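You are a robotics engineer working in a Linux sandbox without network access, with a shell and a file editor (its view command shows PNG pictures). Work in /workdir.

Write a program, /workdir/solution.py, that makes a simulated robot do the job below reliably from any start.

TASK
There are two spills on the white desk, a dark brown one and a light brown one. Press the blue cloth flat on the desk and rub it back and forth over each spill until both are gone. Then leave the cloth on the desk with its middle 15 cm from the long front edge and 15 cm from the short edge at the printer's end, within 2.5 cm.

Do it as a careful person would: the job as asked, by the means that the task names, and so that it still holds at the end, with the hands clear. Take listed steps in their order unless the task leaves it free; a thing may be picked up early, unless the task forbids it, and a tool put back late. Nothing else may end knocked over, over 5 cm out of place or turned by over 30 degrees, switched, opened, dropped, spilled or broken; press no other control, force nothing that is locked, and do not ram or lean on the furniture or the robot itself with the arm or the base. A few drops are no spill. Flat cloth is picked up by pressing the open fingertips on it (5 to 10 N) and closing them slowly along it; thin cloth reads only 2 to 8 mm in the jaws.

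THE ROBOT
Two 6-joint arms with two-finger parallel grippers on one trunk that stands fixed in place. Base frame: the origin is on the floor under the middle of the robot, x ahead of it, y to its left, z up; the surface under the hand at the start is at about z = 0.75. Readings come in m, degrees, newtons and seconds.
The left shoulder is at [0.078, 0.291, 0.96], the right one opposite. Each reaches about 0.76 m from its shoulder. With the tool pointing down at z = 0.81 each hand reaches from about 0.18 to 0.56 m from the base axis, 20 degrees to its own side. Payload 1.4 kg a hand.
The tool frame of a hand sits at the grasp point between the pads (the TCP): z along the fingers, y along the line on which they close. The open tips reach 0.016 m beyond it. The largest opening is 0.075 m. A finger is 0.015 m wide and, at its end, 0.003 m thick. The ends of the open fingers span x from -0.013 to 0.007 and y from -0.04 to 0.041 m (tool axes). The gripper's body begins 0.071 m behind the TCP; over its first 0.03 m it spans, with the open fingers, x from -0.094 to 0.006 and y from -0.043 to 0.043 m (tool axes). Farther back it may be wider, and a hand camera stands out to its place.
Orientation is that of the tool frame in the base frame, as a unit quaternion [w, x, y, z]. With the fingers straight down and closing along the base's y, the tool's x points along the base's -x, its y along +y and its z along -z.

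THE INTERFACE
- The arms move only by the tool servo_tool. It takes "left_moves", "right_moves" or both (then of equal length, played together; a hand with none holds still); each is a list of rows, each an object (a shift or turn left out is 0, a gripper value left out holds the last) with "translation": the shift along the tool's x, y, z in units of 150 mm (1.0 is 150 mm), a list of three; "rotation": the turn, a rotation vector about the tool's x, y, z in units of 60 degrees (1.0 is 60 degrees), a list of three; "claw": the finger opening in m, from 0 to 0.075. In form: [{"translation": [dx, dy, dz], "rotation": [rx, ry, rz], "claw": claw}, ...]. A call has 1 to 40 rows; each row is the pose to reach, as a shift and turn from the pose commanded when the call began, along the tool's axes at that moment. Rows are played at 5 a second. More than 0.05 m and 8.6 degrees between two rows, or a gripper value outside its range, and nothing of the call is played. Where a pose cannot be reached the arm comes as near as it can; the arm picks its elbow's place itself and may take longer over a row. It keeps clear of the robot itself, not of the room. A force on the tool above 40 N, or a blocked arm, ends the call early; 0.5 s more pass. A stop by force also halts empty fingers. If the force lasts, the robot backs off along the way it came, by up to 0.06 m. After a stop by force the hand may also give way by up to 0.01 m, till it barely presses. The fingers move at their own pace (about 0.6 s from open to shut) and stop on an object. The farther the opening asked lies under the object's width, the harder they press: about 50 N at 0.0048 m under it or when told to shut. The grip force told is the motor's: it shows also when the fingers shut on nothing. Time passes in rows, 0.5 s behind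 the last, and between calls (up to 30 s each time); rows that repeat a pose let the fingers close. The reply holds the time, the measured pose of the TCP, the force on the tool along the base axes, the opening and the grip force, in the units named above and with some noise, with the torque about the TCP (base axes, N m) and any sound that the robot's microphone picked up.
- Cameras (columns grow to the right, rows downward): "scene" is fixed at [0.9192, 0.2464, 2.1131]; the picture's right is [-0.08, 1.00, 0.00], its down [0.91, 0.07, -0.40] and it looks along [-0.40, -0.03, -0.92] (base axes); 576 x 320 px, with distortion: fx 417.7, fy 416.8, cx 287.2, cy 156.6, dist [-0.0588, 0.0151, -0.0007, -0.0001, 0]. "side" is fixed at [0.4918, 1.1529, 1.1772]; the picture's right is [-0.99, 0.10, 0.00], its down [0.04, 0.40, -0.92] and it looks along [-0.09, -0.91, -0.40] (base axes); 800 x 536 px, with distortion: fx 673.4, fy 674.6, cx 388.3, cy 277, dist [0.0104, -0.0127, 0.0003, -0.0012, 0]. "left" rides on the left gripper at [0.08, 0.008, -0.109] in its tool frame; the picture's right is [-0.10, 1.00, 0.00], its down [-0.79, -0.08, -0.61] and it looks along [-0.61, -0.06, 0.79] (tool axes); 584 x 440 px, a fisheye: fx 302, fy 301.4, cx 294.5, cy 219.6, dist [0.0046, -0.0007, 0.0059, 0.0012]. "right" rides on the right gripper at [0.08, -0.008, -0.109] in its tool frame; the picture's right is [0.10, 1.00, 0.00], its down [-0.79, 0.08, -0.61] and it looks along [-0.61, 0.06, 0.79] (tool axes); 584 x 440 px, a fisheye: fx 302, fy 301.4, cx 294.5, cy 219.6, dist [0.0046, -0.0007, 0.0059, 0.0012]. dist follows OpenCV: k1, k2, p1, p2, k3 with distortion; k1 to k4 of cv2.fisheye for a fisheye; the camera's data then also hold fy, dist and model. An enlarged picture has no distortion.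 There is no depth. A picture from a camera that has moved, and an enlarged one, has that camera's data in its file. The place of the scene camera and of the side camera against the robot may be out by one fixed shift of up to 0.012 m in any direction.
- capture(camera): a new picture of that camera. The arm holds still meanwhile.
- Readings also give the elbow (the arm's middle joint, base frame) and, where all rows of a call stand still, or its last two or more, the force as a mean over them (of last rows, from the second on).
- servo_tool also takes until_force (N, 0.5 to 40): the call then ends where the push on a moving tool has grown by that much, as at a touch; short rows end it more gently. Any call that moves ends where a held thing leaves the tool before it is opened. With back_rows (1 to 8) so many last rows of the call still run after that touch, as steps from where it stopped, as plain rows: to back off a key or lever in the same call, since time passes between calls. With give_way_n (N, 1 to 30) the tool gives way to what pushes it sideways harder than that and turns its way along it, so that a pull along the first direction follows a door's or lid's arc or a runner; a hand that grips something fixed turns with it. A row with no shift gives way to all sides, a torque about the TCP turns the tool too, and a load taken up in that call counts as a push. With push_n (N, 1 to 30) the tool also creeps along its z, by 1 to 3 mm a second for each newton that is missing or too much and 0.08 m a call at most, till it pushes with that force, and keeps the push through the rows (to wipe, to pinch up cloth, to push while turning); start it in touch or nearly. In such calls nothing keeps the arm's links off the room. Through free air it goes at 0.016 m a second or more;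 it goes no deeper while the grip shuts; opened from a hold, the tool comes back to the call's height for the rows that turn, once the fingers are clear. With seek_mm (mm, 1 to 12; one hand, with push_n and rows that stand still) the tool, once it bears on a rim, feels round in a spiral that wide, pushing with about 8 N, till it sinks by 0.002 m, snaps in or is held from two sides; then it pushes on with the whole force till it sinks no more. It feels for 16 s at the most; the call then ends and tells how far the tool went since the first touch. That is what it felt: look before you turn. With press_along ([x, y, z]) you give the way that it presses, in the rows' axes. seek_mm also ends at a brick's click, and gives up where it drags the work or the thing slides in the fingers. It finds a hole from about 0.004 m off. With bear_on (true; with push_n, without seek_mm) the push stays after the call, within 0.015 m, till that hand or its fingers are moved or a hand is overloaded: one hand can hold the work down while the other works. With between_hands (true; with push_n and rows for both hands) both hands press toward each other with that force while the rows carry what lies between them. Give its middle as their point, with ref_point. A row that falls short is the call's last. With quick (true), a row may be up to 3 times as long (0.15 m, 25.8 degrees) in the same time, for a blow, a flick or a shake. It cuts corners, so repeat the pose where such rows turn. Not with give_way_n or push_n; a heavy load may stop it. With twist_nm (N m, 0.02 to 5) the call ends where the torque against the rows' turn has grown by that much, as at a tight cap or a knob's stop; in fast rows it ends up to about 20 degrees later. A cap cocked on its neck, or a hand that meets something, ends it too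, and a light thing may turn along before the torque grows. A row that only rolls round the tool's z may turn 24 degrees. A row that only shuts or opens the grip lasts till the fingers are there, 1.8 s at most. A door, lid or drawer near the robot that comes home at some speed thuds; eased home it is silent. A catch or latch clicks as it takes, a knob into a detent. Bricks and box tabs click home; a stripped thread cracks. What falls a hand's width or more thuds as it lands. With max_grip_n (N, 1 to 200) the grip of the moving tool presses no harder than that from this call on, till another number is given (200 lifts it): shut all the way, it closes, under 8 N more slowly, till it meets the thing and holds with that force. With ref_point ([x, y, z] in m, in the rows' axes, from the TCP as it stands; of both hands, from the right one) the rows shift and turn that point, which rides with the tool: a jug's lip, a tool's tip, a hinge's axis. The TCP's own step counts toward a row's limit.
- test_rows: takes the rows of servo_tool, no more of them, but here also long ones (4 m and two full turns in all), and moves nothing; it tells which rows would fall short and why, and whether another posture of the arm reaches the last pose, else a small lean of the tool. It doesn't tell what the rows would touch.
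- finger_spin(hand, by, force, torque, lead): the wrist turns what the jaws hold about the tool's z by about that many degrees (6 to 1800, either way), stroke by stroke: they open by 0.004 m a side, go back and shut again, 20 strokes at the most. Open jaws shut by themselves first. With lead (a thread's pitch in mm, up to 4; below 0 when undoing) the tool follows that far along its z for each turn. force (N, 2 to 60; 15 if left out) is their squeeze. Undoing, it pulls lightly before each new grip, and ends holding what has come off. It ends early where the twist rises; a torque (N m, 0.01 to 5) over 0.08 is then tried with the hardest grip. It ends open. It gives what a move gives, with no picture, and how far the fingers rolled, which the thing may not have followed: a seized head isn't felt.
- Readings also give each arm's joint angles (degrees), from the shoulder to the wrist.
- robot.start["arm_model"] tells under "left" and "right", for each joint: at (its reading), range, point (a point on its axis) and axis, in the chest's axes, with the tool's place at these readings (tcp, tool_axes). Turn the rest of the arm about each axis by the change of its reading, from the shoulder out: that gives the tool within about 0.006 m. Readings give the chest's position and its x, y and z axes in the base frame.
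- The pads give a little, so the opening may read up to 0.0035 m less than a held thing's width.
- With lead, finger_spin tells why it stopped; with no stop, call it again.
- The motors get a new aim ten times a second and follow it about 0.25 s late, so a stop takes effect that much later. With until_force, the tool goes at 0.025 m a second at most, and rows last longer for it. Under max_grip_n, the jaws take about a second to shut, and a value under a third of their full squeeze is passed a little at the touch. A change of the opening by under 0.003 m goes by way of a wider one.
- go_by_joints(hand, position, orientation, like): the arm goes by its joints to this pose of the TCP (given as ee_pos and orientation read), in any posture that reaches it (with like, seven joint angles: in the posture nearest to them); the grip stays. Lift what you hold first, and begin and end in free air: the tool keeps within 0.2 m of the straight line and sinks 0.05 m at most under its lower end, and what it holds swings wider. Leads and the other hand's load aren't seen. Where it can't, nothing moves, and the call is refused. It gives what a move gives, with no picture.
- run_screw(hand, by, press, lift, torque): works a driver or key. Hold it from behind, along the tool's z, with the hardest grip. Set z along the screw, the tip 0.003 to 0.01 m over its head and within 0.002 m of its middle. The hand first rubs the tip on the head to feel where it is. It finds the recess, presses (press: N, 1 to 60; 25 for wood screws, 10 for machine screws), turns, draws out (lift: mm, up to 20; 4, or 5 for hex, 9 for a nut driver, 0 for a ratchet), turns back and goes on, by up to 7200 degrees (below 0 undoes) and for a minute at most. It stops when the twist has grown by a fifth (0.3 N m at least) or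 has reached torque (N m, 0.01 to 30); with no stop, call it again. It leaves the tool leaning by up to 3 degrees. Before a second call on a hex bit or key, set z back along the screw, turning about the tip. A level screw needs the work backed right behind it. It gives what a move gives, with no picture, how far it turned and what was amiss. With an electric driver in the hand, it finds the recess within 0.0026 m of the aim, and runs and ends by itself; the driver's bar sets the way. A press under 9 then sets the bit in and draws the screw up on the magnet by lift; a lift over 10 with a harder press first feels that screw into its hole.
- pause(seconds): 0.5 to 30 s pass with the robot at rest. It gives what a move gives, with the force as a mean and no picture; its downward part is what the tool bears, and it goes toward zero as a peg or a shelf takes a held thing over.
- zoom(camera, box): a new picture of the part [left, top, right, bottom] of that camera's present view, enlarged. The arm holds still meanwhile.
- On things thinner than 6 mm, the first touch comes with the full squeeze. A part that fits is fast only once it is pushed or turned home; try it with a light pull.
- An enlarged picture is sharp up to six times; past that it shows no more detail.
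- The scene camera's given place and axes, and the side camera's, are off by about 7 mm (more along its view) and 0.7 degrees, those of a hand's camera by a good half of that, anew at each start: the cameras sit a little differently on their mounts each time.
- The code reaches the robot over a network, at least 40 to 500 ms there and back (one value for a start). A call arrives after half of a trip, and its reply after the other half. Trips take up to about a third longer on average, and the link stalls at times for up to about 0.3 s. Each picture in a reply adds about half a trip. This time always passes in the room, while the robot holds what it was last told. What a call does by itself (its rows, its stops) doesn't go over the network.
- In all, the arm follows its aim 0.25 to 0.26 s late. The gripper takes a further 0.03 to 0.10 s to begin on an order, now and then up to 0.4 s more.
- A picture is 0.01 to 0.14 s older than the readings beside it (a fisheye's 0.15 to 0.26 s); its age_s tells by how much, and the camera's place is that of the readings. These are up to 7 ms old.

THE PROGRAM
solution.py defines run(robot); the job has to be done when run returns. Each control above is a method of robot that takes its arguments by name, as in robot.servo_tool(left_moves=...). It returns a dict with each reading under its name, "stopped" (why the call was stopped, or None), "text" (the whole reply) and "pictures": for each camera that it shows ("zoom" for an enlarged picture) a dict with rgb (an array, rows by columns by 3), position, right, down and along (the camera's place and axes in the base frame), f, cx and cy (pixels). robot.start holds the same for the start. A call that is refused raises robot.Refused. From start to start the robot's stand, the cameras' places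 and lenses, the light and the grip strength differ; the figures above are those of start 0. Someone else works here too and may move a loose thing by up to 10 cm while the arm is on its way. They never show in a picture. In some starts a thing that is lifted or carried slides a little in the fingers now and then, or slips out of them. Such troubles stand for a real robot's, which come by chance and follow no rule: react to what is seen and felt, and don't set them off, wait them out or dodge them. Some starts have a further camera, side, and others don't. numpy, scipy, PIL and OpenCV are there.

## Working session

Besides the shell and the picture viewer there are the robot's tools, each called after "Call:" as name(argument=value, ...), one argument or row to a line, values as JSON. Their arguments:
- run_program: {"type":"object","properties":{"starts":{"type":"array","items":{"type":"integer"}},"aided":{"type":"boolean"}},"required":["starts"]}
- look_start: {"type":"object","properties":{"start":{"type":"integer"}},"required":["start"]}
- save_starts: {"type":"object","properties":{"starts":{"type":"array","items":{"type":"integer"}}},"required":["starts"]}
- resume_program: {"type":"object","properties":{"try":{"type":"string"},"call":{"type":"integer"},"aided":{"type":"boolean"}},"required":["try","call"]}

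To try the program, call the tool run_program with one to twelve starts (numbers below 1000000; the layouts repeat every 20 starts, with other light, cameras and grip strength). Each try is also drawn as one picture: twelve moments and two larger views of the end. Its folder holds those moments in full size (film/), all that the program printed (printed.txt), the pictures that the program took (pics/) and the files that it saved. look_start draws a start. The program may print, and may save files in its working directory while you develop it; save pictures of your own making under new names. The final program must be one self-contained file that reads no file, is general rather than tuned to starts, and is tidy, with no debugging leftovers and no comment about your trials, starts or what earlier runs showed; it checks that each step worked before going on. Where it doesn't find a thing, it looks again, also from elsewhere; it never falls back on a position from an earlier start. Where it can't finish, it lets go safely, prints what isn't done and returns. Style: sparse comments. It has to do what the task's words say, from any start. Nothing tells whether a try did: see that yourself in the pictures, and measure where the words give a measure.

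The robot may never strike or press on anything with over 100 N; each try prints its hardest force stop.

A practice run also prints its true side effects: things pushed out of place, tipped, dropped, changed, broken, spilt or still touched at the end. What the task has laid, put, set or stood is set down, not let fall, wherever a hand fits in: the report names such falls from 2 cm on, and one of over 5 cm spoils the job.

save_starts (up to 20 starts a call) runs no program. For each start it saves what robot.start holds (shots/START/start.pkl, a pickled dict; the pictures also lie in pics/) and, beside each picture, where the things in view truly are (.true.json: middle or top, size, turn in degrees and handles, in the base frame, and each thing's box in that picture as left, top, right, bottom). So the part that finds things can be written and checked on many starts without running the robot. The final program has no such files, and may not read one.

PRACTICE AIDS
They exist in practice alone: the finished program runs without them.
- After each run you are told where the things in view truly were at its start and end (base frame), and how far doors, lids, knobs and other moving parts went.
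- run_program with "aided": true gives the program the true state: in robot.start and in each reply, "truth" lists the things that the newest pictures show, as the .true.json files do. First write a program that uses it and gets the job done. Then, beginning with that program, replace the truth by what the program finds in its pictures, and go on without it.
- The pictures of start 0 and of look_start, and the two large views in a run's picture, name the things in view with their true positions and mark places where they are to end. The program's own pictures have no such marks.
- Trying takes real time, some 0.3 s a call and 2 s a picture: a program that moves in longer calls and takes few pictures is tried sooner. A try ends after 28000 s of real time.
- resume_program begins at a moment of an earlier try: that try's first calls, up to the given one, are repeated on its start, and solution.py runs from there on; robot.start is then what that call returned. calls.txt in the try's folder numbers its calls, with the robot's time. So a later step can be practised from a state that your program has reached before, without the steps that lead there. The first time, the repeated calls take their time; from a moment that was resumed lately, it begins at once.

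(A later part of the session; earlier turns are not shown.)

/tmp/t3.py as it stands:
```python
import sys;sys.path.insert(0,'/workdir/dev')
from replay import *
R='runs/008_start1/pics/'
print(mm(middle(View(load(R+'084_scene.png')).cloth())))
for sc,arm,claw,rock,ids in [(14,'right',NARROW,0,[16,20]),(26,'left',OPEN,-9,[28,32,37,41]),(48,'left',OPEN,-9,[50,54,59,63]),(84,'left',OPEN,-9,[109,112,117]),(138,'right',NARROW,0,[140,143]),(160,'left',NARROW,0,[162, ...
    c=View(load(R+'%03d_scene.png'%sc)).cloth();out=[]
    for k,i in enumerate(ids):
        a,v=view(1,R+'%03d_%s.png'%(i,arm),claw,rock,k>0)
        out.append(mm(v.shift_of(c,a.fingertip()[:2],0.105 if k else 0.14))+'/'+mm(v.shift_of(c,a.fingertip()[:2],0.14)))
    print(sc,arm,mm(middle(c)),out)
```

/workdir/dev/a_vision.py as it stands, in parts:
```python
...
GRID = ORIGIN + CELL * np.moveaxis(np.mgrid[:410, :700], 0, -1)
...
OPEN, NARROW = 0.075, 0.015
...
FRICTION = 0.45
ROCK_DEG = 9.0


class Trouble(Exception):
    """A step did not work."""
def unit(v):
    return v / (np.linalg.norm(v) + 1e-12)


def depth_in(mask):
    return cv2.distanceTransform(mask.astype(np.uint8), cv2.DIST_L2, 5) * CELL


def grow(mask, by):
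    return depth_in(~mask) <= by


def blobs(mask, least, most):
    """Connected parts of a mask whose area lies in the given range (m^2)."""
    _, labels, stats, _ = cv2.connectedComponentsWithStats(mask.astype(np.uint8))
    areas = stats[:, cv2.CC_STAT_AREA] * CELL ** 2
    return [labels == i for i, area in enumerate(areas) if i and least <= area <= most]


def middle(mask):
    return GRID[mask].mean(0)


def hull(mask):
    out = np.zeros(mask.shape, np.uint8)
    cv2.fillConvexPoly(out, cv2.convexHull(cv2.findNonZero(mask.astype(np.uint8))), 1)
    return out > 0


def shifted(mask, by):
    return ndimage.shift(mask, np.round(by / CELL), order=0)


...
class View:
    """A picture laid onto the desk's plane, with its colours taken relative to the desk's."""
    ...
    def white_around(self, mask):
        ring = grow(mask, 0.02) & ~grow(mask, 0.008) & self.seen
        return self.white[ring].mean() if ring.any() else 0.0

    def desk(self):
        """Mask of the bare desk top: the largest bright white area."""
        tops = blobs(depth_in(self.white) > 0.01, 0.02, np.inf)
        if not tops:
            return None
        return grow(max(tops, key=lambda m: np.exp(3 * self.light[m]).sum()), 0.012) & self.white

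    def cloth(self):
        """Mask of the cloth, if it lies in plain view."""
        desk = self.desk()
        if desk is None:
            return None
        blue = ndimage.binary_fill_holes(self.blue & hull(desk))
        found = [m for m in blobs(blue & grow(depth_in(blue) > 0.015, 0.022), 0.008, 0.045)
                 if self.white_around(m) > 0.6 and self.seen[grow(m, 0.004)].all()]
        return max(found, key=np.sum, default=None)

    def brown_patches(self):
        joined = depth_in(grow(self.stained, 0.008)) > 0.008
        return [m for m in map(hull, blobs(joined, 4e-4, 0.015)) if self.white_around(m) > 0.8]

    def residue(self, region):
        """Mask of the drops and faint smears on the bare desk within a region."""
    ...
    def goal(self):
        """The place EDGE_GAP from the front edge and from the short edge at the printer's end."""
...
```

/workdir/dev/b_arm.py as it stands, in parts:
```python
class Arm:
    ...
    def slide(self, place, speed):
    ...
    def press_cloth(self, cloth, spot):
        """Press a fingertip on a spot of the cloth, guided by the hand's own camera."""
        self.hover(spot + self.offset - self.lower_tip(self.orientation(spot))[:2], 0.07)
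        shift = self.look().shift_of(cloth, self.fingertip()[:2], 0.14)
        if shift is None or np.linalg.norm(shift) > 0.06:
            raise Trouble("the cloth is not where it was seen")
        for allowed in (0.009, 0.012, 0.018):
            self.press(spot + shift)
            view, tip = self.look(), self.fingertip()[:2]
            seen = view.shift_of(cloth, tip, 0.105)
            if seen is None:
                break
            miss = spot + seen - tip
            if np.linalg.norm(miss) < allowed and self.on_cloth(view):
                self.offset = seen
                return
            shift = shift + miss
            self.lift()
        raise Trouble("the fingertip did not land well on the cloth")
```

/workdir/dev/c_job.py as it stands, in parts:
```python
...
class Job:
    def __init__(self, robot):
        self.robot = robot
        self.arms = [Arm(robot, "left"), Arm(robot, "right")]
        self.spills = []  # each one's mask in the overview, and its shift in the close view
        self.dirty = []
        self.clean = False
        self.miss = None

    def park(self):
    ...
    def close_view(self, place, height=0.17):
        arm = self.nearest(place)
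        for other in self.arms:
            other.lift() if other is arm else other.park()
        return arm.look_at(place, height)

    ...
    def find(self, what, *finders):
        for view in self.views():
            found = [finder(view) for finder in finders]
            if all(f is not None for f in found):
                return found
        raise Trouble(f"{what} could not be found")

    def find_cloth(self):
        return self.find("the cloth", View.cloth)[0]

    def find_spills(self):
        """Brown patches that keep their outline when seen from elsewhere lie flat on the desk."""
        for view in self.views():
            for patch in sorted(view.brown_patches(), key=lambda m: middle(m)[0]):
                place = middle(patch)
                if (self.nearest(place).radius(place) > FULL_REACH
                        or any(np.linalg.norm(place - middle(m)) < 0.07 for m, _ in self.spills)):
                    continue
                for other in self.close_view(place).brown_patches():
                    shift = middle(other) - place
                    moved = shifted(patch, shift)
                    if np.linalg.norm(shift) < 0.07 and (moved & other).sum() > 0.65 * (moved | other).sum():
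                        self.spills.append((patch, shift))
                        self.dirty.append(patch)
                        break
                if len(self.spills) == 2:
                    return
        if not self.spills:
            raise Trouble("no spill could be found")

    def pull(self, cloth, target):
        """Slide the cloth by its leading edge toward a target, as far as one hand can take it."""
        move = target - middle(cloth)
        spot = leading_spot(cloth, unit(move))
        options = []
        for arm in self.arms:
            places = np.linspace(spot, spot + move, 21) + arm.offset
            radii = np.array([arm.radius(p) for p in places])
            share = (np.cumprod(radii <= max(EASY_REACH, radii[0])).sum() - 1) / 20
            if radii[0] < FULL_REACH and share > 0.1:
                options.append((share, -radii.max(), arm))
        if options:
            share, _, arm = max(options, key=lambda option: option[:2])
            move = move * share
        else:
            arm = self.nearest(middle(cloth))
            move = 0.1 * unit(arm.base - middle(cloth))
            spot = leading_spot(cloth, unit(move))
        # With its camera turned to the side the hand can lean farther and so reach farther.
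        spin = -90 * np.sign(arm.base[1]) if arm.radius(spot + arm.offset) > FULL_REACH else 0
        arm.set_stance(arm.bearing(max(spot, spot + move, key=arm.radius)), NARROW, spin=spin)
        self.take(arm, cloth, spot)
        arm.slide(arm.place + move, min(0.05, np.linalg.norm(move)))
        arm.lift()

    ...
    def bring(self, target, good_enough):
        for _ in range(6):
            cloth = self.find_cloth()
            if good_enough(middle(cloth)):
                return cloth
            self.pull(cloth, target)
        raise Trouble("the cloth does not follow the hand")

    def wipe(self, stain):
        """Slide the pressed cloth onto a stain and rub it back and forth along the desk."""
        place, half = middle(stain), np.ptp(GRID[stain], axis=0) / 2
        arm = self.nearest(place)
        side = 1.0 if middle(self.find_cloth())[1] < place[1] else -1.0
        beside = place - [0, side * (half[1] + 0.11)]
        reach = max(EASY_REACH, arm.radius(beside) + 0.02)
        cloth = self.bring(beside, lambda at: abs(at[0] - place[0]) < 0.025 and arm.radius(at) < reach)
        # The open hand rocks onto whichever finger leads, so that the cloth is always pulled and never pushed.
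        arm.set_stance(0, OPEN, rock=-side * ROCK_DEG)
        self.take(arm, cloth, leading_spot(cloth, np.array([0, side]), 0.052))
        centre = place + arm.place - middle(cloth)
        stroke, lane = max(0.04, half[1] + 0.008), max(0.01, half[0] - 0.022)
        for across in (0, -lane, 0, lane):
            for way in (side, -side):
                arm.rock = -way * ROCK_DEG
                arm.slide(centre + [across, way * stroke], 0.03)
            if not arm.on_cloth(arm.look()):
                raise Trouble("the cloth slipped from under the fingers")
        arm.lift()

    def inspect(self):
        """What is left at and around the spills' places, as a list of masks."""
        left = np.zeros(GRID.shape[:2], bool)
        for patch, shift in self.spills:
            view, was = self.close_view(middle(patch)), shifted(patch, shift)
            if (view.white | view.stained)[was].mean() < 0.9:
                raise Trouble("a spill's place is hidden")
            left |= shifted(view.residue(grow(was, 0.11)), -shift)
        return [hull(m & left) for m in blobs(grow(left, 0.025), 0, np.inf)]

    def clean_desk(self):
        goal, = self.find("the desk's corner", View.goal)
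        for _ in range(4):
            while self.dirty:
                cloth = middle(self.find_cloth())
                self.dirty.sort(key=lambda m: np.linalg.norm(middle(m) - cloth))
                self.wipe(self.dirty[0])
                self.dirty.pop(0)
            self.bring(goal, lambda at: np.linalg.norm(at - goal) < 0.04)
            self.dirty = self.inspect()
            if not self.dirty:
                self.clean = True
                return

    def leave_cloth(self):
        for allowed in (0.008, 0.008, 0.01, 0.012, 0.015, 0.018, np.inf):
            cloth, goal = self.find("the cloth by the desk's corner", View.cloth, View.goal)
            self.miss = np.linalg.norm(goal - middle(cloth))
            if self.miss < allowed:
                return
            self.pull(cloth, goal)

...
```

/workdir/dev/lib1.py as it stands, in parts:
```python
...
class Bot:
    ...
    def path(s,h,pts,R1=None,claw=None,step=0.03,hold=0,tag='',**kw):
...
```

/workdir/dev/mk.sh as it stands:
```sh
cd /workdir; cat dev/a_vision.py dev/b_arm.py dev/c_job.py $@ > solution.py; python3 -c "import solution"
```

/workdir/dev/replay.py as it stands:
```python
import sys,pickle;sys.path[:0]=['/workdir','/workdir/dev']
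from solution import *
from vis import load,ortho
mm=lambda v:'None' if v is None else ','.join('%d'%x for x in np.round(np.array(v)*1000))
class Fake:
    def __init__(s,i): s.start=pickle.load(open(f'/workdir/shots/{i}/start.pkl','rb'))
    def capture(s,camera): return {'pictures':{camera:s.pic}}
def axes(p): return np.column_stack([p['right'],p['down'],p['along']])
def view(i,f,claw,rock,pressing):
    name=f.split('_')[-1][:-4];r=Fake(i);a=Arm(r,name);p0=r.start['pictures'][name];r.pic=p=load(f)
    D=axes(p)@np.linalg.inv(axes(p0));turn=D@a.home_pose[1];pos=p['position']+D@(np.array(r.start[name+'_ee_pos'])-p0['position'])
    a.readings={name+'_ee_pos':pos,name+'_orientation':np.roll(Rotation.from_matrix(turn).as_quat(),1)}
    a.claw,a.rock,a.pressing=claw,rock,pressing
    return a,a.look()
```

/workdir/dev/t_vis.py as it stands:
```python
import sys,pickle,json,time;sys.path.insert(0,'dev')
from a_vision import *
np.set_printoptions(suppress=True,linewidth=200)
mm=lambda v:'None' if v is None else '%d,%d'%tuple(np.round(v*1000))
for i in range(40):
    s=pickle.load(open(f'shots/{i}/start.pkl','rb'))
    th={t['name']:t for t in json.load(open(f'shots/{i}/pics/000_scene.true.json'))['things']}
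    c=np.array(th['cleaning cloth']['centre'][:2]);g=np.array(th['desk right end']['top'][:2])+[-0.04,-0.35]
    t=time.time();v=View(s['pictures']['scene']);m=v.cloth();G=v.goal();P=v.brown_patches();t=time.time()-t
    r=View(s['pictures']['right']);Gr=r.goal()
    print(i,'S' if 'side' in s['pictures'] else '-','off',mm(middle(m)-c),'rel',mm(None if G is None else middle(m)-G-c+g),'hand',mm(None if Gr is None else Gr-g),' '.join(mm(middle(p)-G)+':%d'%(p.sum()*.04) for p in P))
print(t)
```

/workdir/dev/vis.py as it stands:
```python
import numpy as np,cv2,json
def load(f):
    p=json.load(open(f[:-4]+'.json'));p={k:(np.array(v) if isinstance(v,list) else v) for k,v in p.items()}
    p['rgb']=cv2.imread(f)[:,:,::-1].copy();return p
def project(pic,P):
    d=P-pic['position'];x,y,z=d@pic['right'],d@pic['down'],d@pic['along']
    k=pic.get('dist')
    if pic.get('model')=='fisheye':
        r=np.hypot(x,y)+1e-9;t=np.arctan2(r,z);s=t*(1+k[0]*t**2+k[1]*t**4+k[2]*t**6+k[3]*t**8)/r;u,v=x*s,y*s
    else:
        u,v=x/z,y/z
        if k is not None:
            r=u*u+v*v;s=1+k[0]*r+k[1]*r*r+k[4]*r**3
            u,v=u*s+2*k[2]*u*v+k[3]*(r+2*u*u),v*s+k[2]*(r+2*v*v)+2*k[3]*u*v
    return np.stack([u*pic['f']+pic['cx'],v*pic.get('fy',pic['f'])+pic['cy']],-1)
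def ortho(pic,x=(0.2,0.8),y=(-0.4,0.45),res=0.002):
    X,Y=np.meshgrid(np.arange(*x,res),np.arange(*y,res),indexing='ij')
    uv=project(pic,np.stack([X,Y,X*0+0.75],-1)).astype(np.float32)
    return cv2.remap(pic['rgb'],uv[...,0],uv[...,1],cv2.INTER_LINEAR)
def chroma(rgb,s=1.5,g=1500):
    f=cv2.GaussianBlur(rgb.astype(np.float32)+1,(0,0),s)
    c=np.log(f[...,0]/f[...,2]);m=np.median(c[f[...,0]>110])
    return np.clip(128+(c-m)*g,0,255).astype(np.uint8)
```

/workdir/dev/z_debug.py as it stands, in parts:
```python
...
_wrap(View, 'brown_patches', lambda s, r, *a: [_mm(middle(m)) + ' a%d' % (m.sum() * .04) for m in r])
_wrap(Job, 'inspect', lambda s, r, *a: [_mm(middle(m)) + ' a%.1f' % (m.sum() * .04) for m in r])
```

View /workdir/m.png

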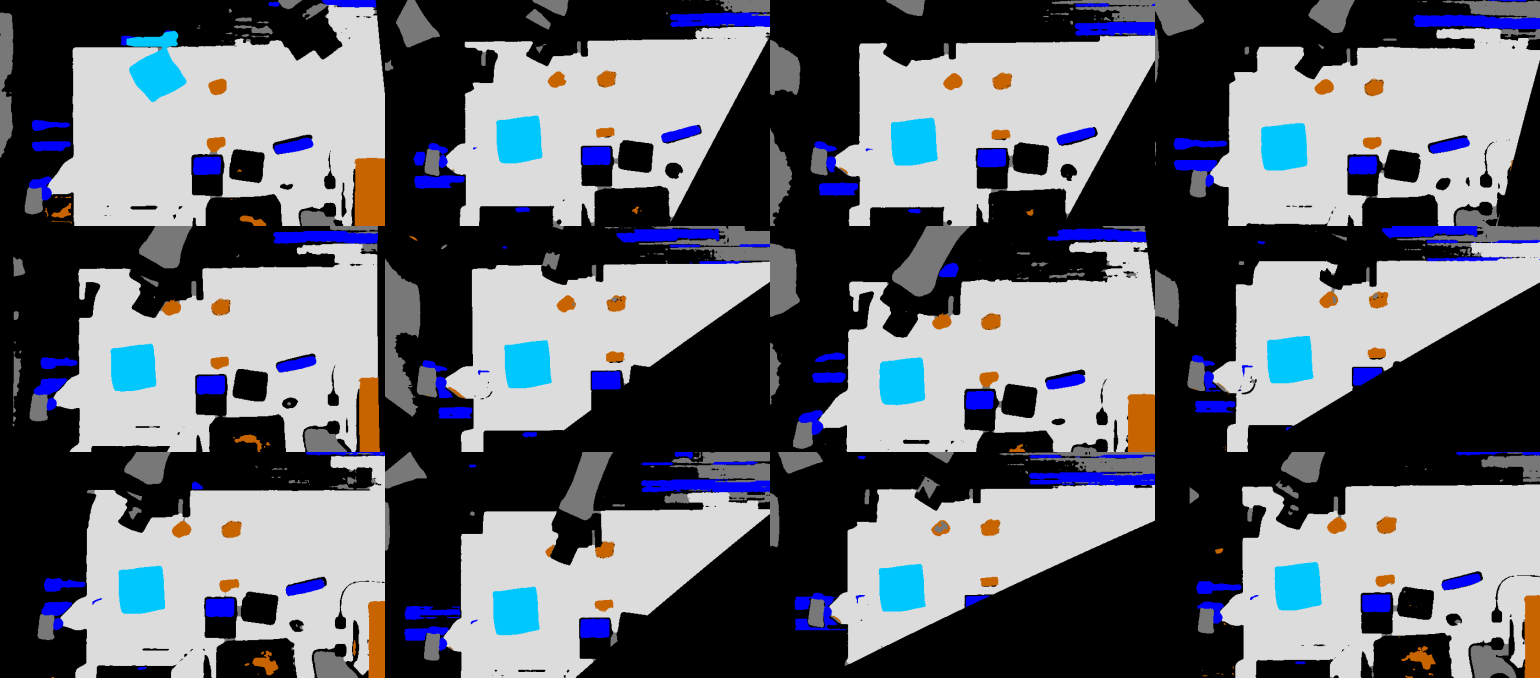

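```bash
cd /workdir && python3 - <<'E'
a=open('dev/a_vision.py').read()
old=a[a.index('    def desk(self):'):a.index('    def brown_patches')]
a=a.replace(old,'''    def cloth(self):
        """Mask of the cloth, if it lies in plain view."""
        blue = ndimage.binary_fill_holes(self.blue)
        broad = [blue & grow(core, 0.036) for core in blobs(depth_in(blue) > 0.025, 0.0015, 0.03)]
        found = [m for m in broad if self.white_around(m) > 0.6 and self.seen[grow(m, 0.004)].all()]
        return max(found, key=np.sum, default=None)

''')
a=a.replace('''        desk = self.desk()
        if desk is None:
            return None
''','''        tops = blobs(depth_in(self.white) > 0.01, 0.03, np.inf)
        if not tops:
            return None
        desk = grow(max(tops, key=lambda m: np.exp(3 * self.light[m]).sum()), 0.012) & self.white
''')
open('dev/a_vision.py','w').write(a)
E
sh dev/mk.sh; python3 /tmp/t3.py | head -5; python3 dev/t_vis.py | cut -c1-100
cat > /tmp/t4.py <<'E'
import sys,json;sys.path.insert(0,'/workdir/dev')
from replay import *
o=[]
for i in range(40):
    th={t['name']:t for t in json.load(open(f'shots/{i}/pics/000_scene.true.json'))['things']}
    g=np.array(th['desk right end']['top'][:2])+[-0.04,-0.35]
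    a,v=view(i,f'shots/{i}/pics/000_right.png',OPEN,0,False)
    G=v.goal();o.append(mm(None if G is None else G-g))
print(o)
E
python3 /tmp/t4.py
```

```text
413,-29
14 right 676,-134 ['18,20/18,20', '18,20/18,20']
26 left 453,-130 ['16,12/16,12', '22,10/22,12', '24,10/24,10', '20,10/20,12']
48 left 453,-128 ['16,12/16,12', '20,12/20,12', '20,12/20,12', '18,12/18,14']
84 left 413,-29 ['14,8/14,8', '18,10/18,10', '16,8/16,10']
0 S off 0,1 rel 2,0 hand None -8,191:29 -9,371:38 181,366:25 322,893:85
1 S off -12,-12 rel 6,3 hand None -7,376:38 200,369:30
2 S off 10,9 rel -1,-2 hand 6,7 -14,366:36 -10,185:29 180,359:21
3 S off 18,-5 rel 0,-1 hand None -10,190:31 -13,369:37 181,362:22
4 S off -14,-9 rel 5,0 hand None -4,375:37 -4,194:29 198,368:25
5 S off 17,6 rel 0,-2 hand 5,-2 -12,366:37 189,360:25
6 S off 5,-10 rel 3,3 hand -7,-11 -9,192:30 -11,374:36 182,368:23
7 S off 17,2 rel 3,-5 hand None -6,367:37 201,357:30
8 S off -12,12 rel 0,-3 hand None -9,187:29 -10,368:36 184,360:23
9 S off 3,-14 rel 5,0 hand -1,31 -7,193:31 -8,376:39 195,366:27
10 S off 30,-3 rel 4,0 hand None -11,373:36 190,369:24
11 S off -4,1 rel 1,-1 hand -5,3 -11,370:36 -8,189:28 184,365:20
12 S off -9,-9 rel 4,2 hand -14,6 -11,374:38 -8,192:30 190,368:26
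13 S off -6,-22 rel 11,6 hand None -4,199:31 -5,385:37 192,379:23
14 S off -9,-14 rel 3,0 hand None -5,194:30 -4,376:36 187,366:24
15 S off -12,-3 rel 0,-2 hand None -9,368:37 -6,187:27 185,361:21
16 S off -3,-5 rel 4,-3 hand None -1,375:33 193,364:21
17 S off -2,-13 rel -1,-4 hand -1,-10 -5,176:16 -7,369:34 188,360:23
18 S off 10,3 rel 4,0 hand 10,54 -8,192:29 -9,374:37 185,366:23
19 S off -15,0 rel -3,-4 hand None 186,356:24
20 S off -2,5 rel 1,1 hand None 185,368:23 384,892:131
21 S off 8,-1 rel -3,-3 hand 6,0 -14,366:37 -11,187:28 177,361:23
22 S off 1,-19 rel 9,0 hand 13,11 -4,197:31 -3,380:39 203,370:28
23 S off -9,-7 rel 3,2 hand 0,71 -11,374:38 -8,193:29 190,370:25 327,899:87
24 S off -3,-13 rel 1,0 hand None -11,370:37 -9,190:29 191,363:26
25 S off -10,-13 rel 1,-1 hand 7,-2 -8,188:29 -10,369:36 184,362:22
26 S off 4,-16 rel 6,3 hand -8,-11 -8,377:38 -5,195:30 192,373:24 286,907:45
27 S off 8,-18 rel 4,-2 hand None -7,372:38 -6,191:30 195,364:26
28 S off -13,-1 rel 3,1 hand 1,0 -10,372:37 -8,190:30 186,367:21
29 S off -10,2 rel -3,-3 hand 1,31 -12,364:36 -9,186:27 183,359:21
30 S off -2,4 rel 2,-2 hand None -8,371:36 -7,190:29 187,366:21
31 S off 10,-7 rel 2,-1 hand -11,3 -10,370:37 -8,189:29 190,364:25 363,884:84
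32 S off 11,-15 rel 8,-6 hand -15,1 -9,372:36 200,367:29 268,901:16
33 S off 1,-6 rel 1,0 hand None -11,371:35 -9,189:29 181,366:23
34 S off -1,1 rel 1,-1 hand None 196,364:27
35 S off 7,10 rel 2,0 hand -2,-10 -8,189:32 186,372:21
36 S off 3,-16 rel 4,1 hand 5,17 -9,375:36 190,369:23
37 S off 2,-4 rel 3,2 hand None -7,191:28 -11,374:36 189,368:23
38 S off 14,-2 rel 1,-1 hand 1,-9 -9,188:28 -7,372:30 184,364:21
39 S off 6,11 rel 4,-5 hand -3,-2 -4,190:28 -3,371:36 196,362:23
0.08278894424438477
['6,22', '4,9', '6,7', '3,-13', 'None', '5,-3', '-7,-11', '6,0', '4,4', '-1,31', '-6,0', '-5,3', '-14,6', '-5,15', 'None', '-4,-13', '5,16', '-1,-10', '7,5', '-9,-5', '4,21', '6,0', '13,14', '-4,-6', '-10,3', '7,-2', '-8,-11', 'None', '1,0', '2,31', '-5,-4', '-10,3', '-16,1', '-7,16', '-5,4', '-2,-10', '5,17', '12,0', '1,-9', '-3,-2']
```

```bash
cd /workdir && python3 - <<'E'
b=open('dev/b_arm.py').read()
b=b.replace("for allowed in (0.009, 0.012, 0.018):","for allowed in (0.011, 0.014, 0.02):")
open('dev/b_arm.py','w').write(b)
c=open('dev/c_job.py').read()
c=c.replace('''        self.dirty = []
        self.clean = False
        self.miss = None
''','''        self.dirty = []  # the same for what is still to be wiped
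        self.clean = False
        self.cloth = self.goal = self.miss = None
''')
c=c.replace('''        return self.find("the cloth", View.cloth)[0]
''','''        if self.cloth is None:
            self.cloth, = self.find("the cloth", View.cloth)
        return self.cloth
''')
c=c.replace("self.dirty.append(patch)","self.dirty.append((patch, shift))")
c=c.replace("arm.slide(arm.place + move, min(0.05, np.linalg.norm(move)))","arm.slide(arm.place + move + SLACK * unit(move), min(0.05, np.linalg.norm(move) + SLACK))")
c=c.replace('''        self.miss = None
        arm.press_cloth''','''        self.cloth = self.miss = None
        arm.press_cloth''')
c=c.replace("def wipe(self, stain):","def wipe(self, stain, shift):")
c=c.replace('''        centre = place + arm.place - middle(cloth)
        stroke, lane = max(0.04, half[1] + 0.008), max(0.01, half[0] - 0.022)
        for across in (0, -lane, 0, lane):''','''        stroke, lane = max(0.045, half[1] + 0.01), max(0.015, half[0] - 0.018)
        for across in (0, -lane, 0, lane):''')
c=c.replace("arm.slide(centre + [across, way * stroke], 0.03)","arm.slide(place + shift + [across, way * stroke], 0.03)")
old=c[c.index('    def inspect(self):'):c.index('    def leave_cloth')]
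c=c.replace(old,'''    def inspect(self):
        """What is left at and around the spills' places."""
        left = np.zeros(GRID.shape[:2], bool)
        for patch, shift in self.spills:
            view, was = self.close_view(middle(patch)), shifted(patch, shift)
            if (view.white | view.stained)[was].mean() < 0.9:
                raise Trouble("a spill's place is hidden")
            left |= view.residue(grow(was, 0.11))
        shift = np.mean([shift for _, shift in self.spills], 0)
        return [(shifted(hull(m & left), -shift), shift) for m in blobs(grow(left, 0.025), 0, np.inf)]

    def clean_desk(self):
        self.cloth = None
        if self.goal is None:
            self.goal, = self.find("the desk's corner", View.goal)
        for _ in range(4):
            while self.dirty:
                cloth = middle(self.find_cloth())
                self.dirty.sort(key=lambda stain: np.linalg.norm(middle(stain[0]) - cloth))
                self.wipe(*self.dirty[0])
                self.dirty.pop(0)
            self.bring(self.goal, lambda at: np.linalg.norm(at - self.goal) < 0.04)
            self.dirty = self.inspect()
            if not self.dirty:
                self.clean = True
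                return

''')
c=c.replace("(0.008, 0.008, 0.01, 0.012, 0.015, 0.018, np.inf)","(0.008, 0.009, 0.01, 0.012, 0.015, 0.018, np.inf)")
open('dev/c_job.py','w').write(c)
a=open('dev/a_vision.py').read()
a=a.replace("ROCK_DEG = 9.0\n","ROCK_DEG = 9.0\nSLACK = 0.005  # the hand's way before the cloth follows\n")
open('dev/a_vision.py','w').write(a)
z=open('dev/z_debug.py').read()
z=z.replace("' a%.1f' % (m.sum() * .04) for m in r]","' a%.1f' % (m.sum() * .04) for m, _ in r]")
open('dev/z_debug.py','w').write(z)
E
sh dev/mk.sh dev/z_debug.py
```

```text
(no output)
```

Call:
run_program(
  starts=[1,2,10,13],
  aided=true,
)

```text
start 1: the program ran to its end; ended at 169 s after 85 calls; force stops 0; side effects: none; picture: runs/009_start1/film.png
truly, at the start (base frame, m): cleaning cloth middle [0.688, -0.122, 0.751], its own corners [[0.599, -0.05, 0.751], [0.616, -0.207, 0.751], [0.773, -0.192, 0.751], [0.756, -0.036, 0.751]], 100% lying open; desk right end top [0.52, 0.18, 0.75], turned -90.0 degrees; rubber stamp middle [0.665, 0.195, 0.789], turned -85.0 degrees; spray bottle trigger middle [0.714, -0.269, 0.975], turned to -0.0 degrees (shut 0.0, open 20.0); index card middle [0.638, 0.325, 0.751], turned -87.0 degrees
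truly, at the end (base frame, m): cleaning cloth middle [0.475, -0.165, 0.751], its own corners [[0.405, -0.095, 0.751], [0.416, -0.252, 0.751], [0.565, -0.214, 0.751], [0.509, -0.068, 0.751]], 88% lying open; desk right end top [0.52, 0.18, 0.75], turned -90.0 degrees; stapler arm middle [0.67, 0.468, 0.791], turned to -0.0 degrees (shut 0.0, open 9.0); index card middle [0.638, 0.325, 0.751], turned -87.0 degrees
truly, parts that move: spray bottle trigger turns from 0 (shut) to 20 (open) degrees: -0 at the start, -0 to -0 on the way, -0 at the end; stapler arm turns from 0 (shut) to 9 (open) degrees: -0 at the start, -0 to -0 on the way, -0 at the end; hole punch lever turns from 0 (shut) to 16 (open) degrees: -0 at the start, -0 to -0 on the way, -0 at the end; printer toner door turns from 0 (shut) to 88 (open) degrees: -0 at the start, -0 to -0 on the way, -0 at the end; top drawer unit drawer slides from 0 (shut) to 455 (open) mm: 0 at the start, 0 to 0 on the way, 0 at the end; ink pad lid turns from 0 (shut) to 180 (open) degrees: 180 at the start, 180 to 180 on the way, 180 at the end; printer power button slides from 0 (shut) to 2 (open) mm: -0 at the start, -0 to -0 on the way, -0 at the end; printer paper drawer slides from 0 (shut) to 320 (open) mm: 0 at the start, 0 to 0 on the way, 0 at the end
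No trace is left where the cloth wiped.
The cloth's middle lies 3 mm from its place.

start 2: the program ran to its end; ended at 209 s after 106 calls; force stops 0; side effects: none; picture: runs/009_start2/film.png
truly, at the start (base frame, m): cleaning cloth middle [0.638, -0.122, 0.751], its own corners [[0.549, -0.05, 0.751], [0.566, -0.207, 0.751], [0.723, -0.192, 0.751], [0.706, -0.036, 0.751]], 100% lying open; desk right end top [0.47, 0.18, 0.75], turned -90.0 degrees; spray bottle trigger middle [0.664, -0.269, 0.975], turned to -0.0 degrees (shut 0.0, open 20.0); spray bottle middle [0.7, -0.275, 0.885], turned -10.0 degrees; rubber stamp middle [0.615, 0.195, 0.789], turned -85.0 degrees; index card middle [0.588, 0.325, 0.751], turned -87.0 degrees
truly, at the end (base frame, m): cleaning cloth middle [0.432, -0.174, 0.751], its own corners [[0.417, -0.062, 0.751], [0.329, -0.181, 0.751], [0.441, -0.285, 0.751], [0.527, -0.158, 0.751]], 93% lying open; desk right end top [0.47, 0.18, 0.75], turned -90.0 degrees; stapler arm middle [0.62, 0.469, 0.791], turned to -0.0 degrees (shut 0.0, open 9.0); index card middle [0.588, 0.325, 0.751], turned -87.0 degrees; stapler middle [0.62, 0.47, 0.766], turned -76.0 degrees; spray bottle trigger middle [0.664, -0.269, 0.975], turned to -0.0 degrees (shut 0.0, open 20.0)
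truly, parts that move: spray bottle trigger turns from 0 (shut) to 20 (open) degrees: -0 at the start, -0 to -0 on the way, -0 at the end; stapler arm turns from 0 (shut) to 9 (open) degrees: -0 at the start, -0 to -0 on the way, -0 at the end; hole punch lever turns from 0 (shut) to 16 (open) degrees: -0 at the start, -0 to -0 on the way, -0 at the end; ink pad lid turns from 0 (shut) to 180 (open) degrees: 180 at the start, 180 to 180 on the way, 180 at the end; printer power button slides from 0 (shut) to 2 (open) mm: -0 at the start, -0 to -0 on the way, -0 at the end; printer toner door turns from 0 (shut) to 88 (open) degrees: -0 at the start, -0 to -0 on the way, -0 at the end; top drawer unit drawer slides from 0 (shut) to 455 (open) mm: 0 at the start, 0 to 0 on the way, 0 at the end; printer paper drawer slides from 0 (shut) to 320 (open) mm: 0 at the start, 0 to 0 on the way, 0 at the end
No trace is left where the cloth wiped.
The cloth's middle lies 7 mm from its place.

start 10: the program ran to its end; ended at 235 s after 112 calls; force stops 0; side effects: none; picture: runs/009_start10/film.png
truly, at the start (base frame, m): cleaning cloth middle [0.688, -0.122, 0.751], its own corners [[0.599, -0.05, 0.751], [0.616, -0.207, 0.751], [0.773, -0.192, 0.751], [0.756, -0.036, 0.751]], 100% lying open; desk right end top [0.52, 0.18, 0.75], turned -90.0 degrees; rubber stamp middle [0.665, 0.195, 0.789], turned -85.0 degrees; index card middle [0.638, 0.325, 0.751], turned -87.0 degrees; spray bottle trigger middle [0.714, -0.269, 0.975], turned to -0.0 degrees (shut 0.0, open 20.0); ink pad middle [0.748, 0.162, 0.758], turned -90.0 degrees; hole punch lever middle [0.74, 0.306, 0.808], turned to -0.0 degrees (shut 0.0, open 16.0); spray bottle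 middle [0.75, -0.275, 0.885], turned -10.0 degrees; hole punch middle [0.75, 0.305, 0.769], turned -98.0 degrees
truly, at the end (base frame, m): cleaning cloth middle [0.485, -0.164, 0.751], its own corners [[0.41, -0.098, 0.751], [0.428, -0.254, 0.751], [0.576, -0.21, 0.751], [0.516, -0.065, 0.751]], 89% lying open; desk right end top [0.52, 0.18, 0.75], turned -90.0 degrees; stapler arm middle [0.67, 0.468, 0.791], turned to -0.0 degrees (shut 0.0, open 9.0); index card middle [0.638, 0.325, 0.751], turned -87.0 degrees
truly, parts that move: spray bottle trigger turns from 0 (shut) to 20 (open) degrees: -0 at the start, -0 to -0 on the way, -0 at the end; hole punch lever turns from 0 (shut) to 16 (open) degrees: -0 at the start, -0 to -0 on the way, -0 at the end; stapler arm turns from 0 (shut) to 9 (open) degrees: -0 at the start, -0 to -0 on the way, -0 at the end; ink pad lid turns from 0 (shut) to 180 (open) degrees: 180 at the start, 180 to 180 on the way, 180 at the end; printer toner door turns from 0 (shut) to 88 (open) degrees: -0 at the start, -0 to -0 on the way, -0 at the end; printer power button slides from 0 (shut) to 2 (open) mm: -0 at the start, -0 to -0 on the way, -0 at the end; top drawer unit drawer slides from 0 (shut) to 455 (open) mm: 0 at the start, 0 to 0 on the way, 0 at the end; printer paper drawer slides from 0 (shut) to 320 (open) mm: 0 at the start, 0 to 0 on the way, 0 at the end
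No trace is left where the cloth wiped.
The cloth's middle lies 8 mm from its place.

start 13: the program ran to its end; ended at 172 s after 82 calls; force stops 0; side effects: none; picture: runs/009_start13/film.png
truly, at the start (base frame, m): cleaning cloth middle [0.688, -0.122, 0.751], its own corners [[0.599, -0.05, 0.751], [0.616, -0.207, 0.751], [0.773, -0.192, 0.751], [0.756, -0.036, 0.751]], 100% lying open; desk right end top [0.52, 0.18, 0.75], turned -90.0 degrees; rubber stamp middle [0.665, 0.195, 0.789], turned -85.0 degrees; index card middle [0.638, 0.325, 0.751], turned -87.0 degrees; ink pad middle [0.748, 0.162, 0.758], turned -90.0 degrees; hole punch lever middle [0.74, 0.306, 0.808], turned to -0.0 degrees (shut 0.0, open 16.0); spray bottle trigger middle [0.714, -0.269, 0.975], turned to -0.0 degrees (shut 0.0, open 20.0); hole punch middle [0.75, 0.305, 0.769], turned -98.0 degrees
truly, at the end (base frame, m): cleaning cloth middle [0.47, -0.177, 0.751], its own corners [[0.398, -0.112, 0.751], [0.416, -0.268, 0.751], [0.563, -0.221, 0.751], [0.498, -0.077, 0.751]], 89% lying open; desk right end top [0.52, 0.18, 0.75], turned -90.0 degrees; stapler arm middle [0.67, 0.468, 0.791], turned to -0.0 degrees (shut 0.0, open 9.0); index card middle [0.638, 0.325, 0.751], turned -87.0 degrees
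truly, parts that move: hole punch lever turns from 0 (shut) to 16 (open) degrees: -0 at the start, -0 to -0 on the way, -0 at the end; spray bottle trigger turns from 0 (shut) to 20 (open) degrees: -0 at the start, -0 to -0 on the way, -0 at the end; stapler arm turns from 0 (shut) to 9 (open) degrees: -0 at the start, -0 to -0 on the way, -0 at the end; printer toner door turns from 0 (shut) to 88 (open) degrees: -0 at the start, -0 to -0 on the way, -0 at the end; top drawer unit drawer slides from 0 (shut) to 455 (open) mm: 0 at the start, 0 to 0 on the way, 0 at the end; ink pad lid turns from 0 (shut) to 180 (open) degrees: 180 at the start, 180 to 180 on the way, 180 at the end; printer power button slides from 0 (shut) to 2 (open) mm: -0 at the start, -0 to -0 on the way, -0 at the end; printer paper drawer slides from 0 (shut) to 320 (open) mm: 0 at the start, 0 to 0 on the way, 0 at the end
No trace is left where the cloth wiped.
The cloth's middle lies 7 mm from its place.
```

```bash
cd /workdir; grep -v '^hover' runs/009_start1/log.txt | cut -c1-90; for s in 2 10 13; do echo $s; grep -E '^(inspect|press)' runs/009_start$s/log.txt | cut -c1-90; done
```

```text
brown_patches ['457,10 a30', '456,192 a36', '662,184 a29']
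brown_patches ['458,202 a32', '465,29 a26']
brown_patches ['463,27 a27', '461,199 a28', '883,-274 a41']
goal 463,-184
cloth 676,-134 a259
shift_of 18,20
press r t21 want 636,-114 at 636,-117,752 F6.7 | 689,-122 o1.0 y5
shift_of 16,20
slide r t27 want 412,-114 at 414,-111,751 F7.6 | 469,-117 o1.0 y5
cloth 455,-129 a260
shift_of 14,12
press l t40 want 467,-104 at 465,-102,755 F6.9 | 471,-117 o1.0 y4
shift_of 22,10
press l t45 want 481,-107 at 480,-107,754 F6.4 | 472,-117 o1.0 y3
shift_of 24,10
slide l t52 want 463,72 at 473,74,754 F5.2 | 479,60 o0.96 y29
slide l t56 want 463,-18 at 461,-30,754 F3.8 | 471,-34 o1.0 y25
slide l t61 want 448,72 at 458,71,754 F5.8 | 467,60 o0.93 y31
slide l t65 want 448,-18 at 446,-31,754 F5.2 | 456,-31 o1.0 y27
slide l t70 want 463,72 at 471,74,754 F6.9 | 469,64 o0.9 y24
slide l t74 want 463,-18 at 461,-32,754 F5.9 | 461,-30 o1.0 y15
slide l t78 want 478,72 at 485,73,754 F7.2 | 484,66 o0.87 y27
slide l t82 want 478,-18 at 479,-33,753 F5.2 | 477,-27 o1.0 y18
cloth 464,-40 a237
shift_of 10,10
press l t95 want 474,-17 at 472,-11,755 F6.5 | 477,-27 o1.0 y17
shift_of 14,10
slide l t106 want 458,247 at 466,252,753 F6.7 | 463,230 o0.89 y13
slide l t110 want 458,157 at 457,149,753 F5.6 | 456,146 o0.9 y9
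slide l t115 want 443,247 at 452,250,753 F6.1 | 451,228 o0.86 y31
slide l t119 want 443,157 at 442,150,753 F5.6 | 443,146 o0.91 y28
slide l t123 want 458,247 at 462,255,753 F4.0 | 453,236 o0.84 y35
slide l t127 want 458,157 at 456,148,753 F5.8 | 449,150 o0.88 y16
slide l t132 want 473,247 at 477,254,753 F6.3 | 463,235 o0.77 y32
slide l t136 want 473,157 at 473,148,753 F5.0 | 463,152 o0.87 y14
cloth 451,140 a207
shift_of 16,22
press r t148 want 469,108 at 468,104,754 F5.6 | 463,152 o0.87 y14
shift_of 12,16
slide r t157 want 481,-221 at 484,-224,750 F5.8 | 475,-165 o0.88 y14
cloth 463,-181 a205
inspect []
cloth 463,-181 a206
goal 463,-184
2
press r t37 want 590,-118 at 588,-118,753 F7.0 | 639,-122 o1.0 y5
press l t57 want 421,-122 at 420,-121,763 F6.5 | 416,-127 o1.0 y5
press l t62 want 410,-128 at 410,-127,763 F6.4 | 415,-125 o1.0 y6
press l t115 want 422,-26 at 419,-24,759 F6.7 | 424,-30 o1.0 y-11
press r t171 want 421,102 at 420,99,756 F6.1 | 417,165 o0.93 y-46
inspect []
press r t202 want 445,-218 at 439,-217,751 F5.2 | 428,-154 o0.94 y-44
10
press r t24 want 628,-125 at 625,-125,748 F6.9 | 690,-122 o1.0 y5
press r t30 want 638,-122 at 636,-124,748 F6.8 | 693,-121 o1.0 y5
press l t52 want 486,-129 at 490,-130,769 F7.6 | 480,-119 o1.0 y4
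press l t58 want 457,-121 at 457,-121,766 F5.3 | 480,-119 o1.0 y4
press l t114 want 494,-34 at 493,-35,758 F6.9 | 509,-61 o1.0 y20
press l t120 want 488,-23 at 487,-25,758 F5.7 | 509,-61 o1.0 y20
press l t139 want 483,54 at 481,56,759 F5.4 | 475,58 o1.0 y28
press r t194 want 482,97 at 480,95,751 F6.5 | 477,158 o0.87 y16
inspect []
press r t227 want 446,-187 at 441,-190,750 F6.1 | 485,-164 o0.89 y17
13
press r t22 want 632,-120 at 632,-122,752 F8.0 | 691,-122 o1.0 y5
press l t42 want 476,-109 at 473,-107,756 F6.2 | 465,-118 o1.0 y5
press l t94 want 501,-33 at 498,-27,755 F7.5 | 490,-40 o1.0 y16
press r t148 want 482,101 at 480,101,754 F7.8 | 481,155 o0.87 y17
inspect []
```

View /workdir/runs/009_start1/film.png

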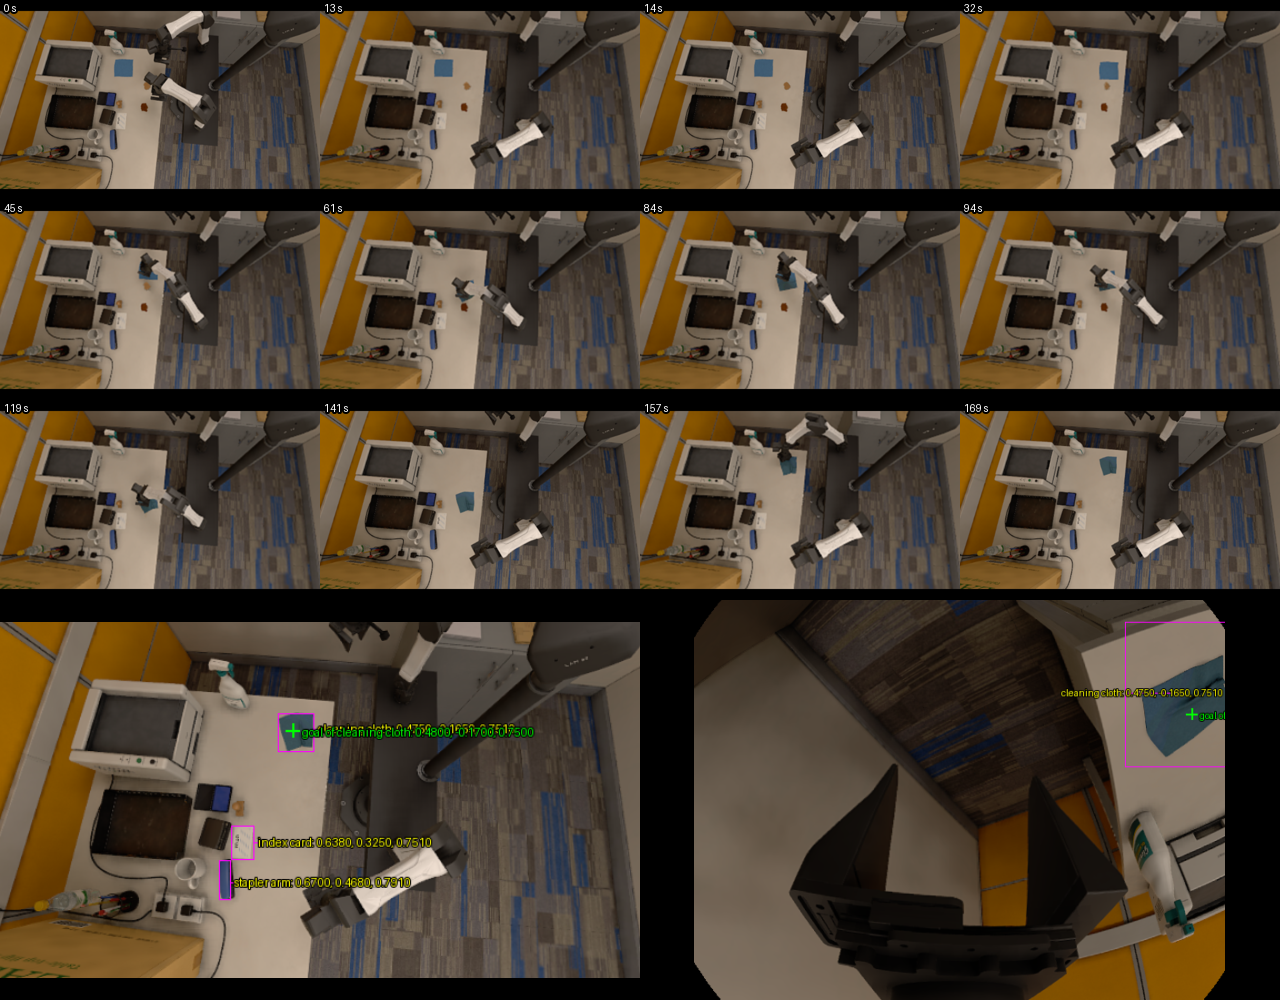

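```bash
cd /workdir && cat > dev/chk.py <<'E'
import sys,glob;sys.path.insert(0,'/workdir/dev')
from vis import *
rows=[]
for r in sys.argv[1:]:
    L=sorted(glob.glob(r+'/pics/*_left.png'));S=sorted(glob.glob(r+'/pics/*_scene.png'))
    X=(0.30,0.60);t=[]
    t.append(ortho(load(S[1]),X,(-0.36,0.34),0.002));t.append(ortho(load(S[-1]),X,(-0.36,0.34),0.002))
    ps=sorted([load(f) for f in L[-2:]],key=lambda p:p['position'][1])
    for p,y in zip(ps,[(-0.08,0.16),(0.10,0.40)]):
        o=ortho(p,X,y,0.002);t.append(np.dstack([chroma(o,1,1500)]*3))
    row=np.hstack([a[:150] for a in t]).copy();cv2.putText(row,r.split('/')[1],(4,14),0,0.45,(255,255,0),1);rows.append(row)
cv2.imwrite('/workdir/m.png',np.vstack(rows)[:,:,::-1])
E
python3 dev/chk.py runs/009_*
```

```text
(no output)
```

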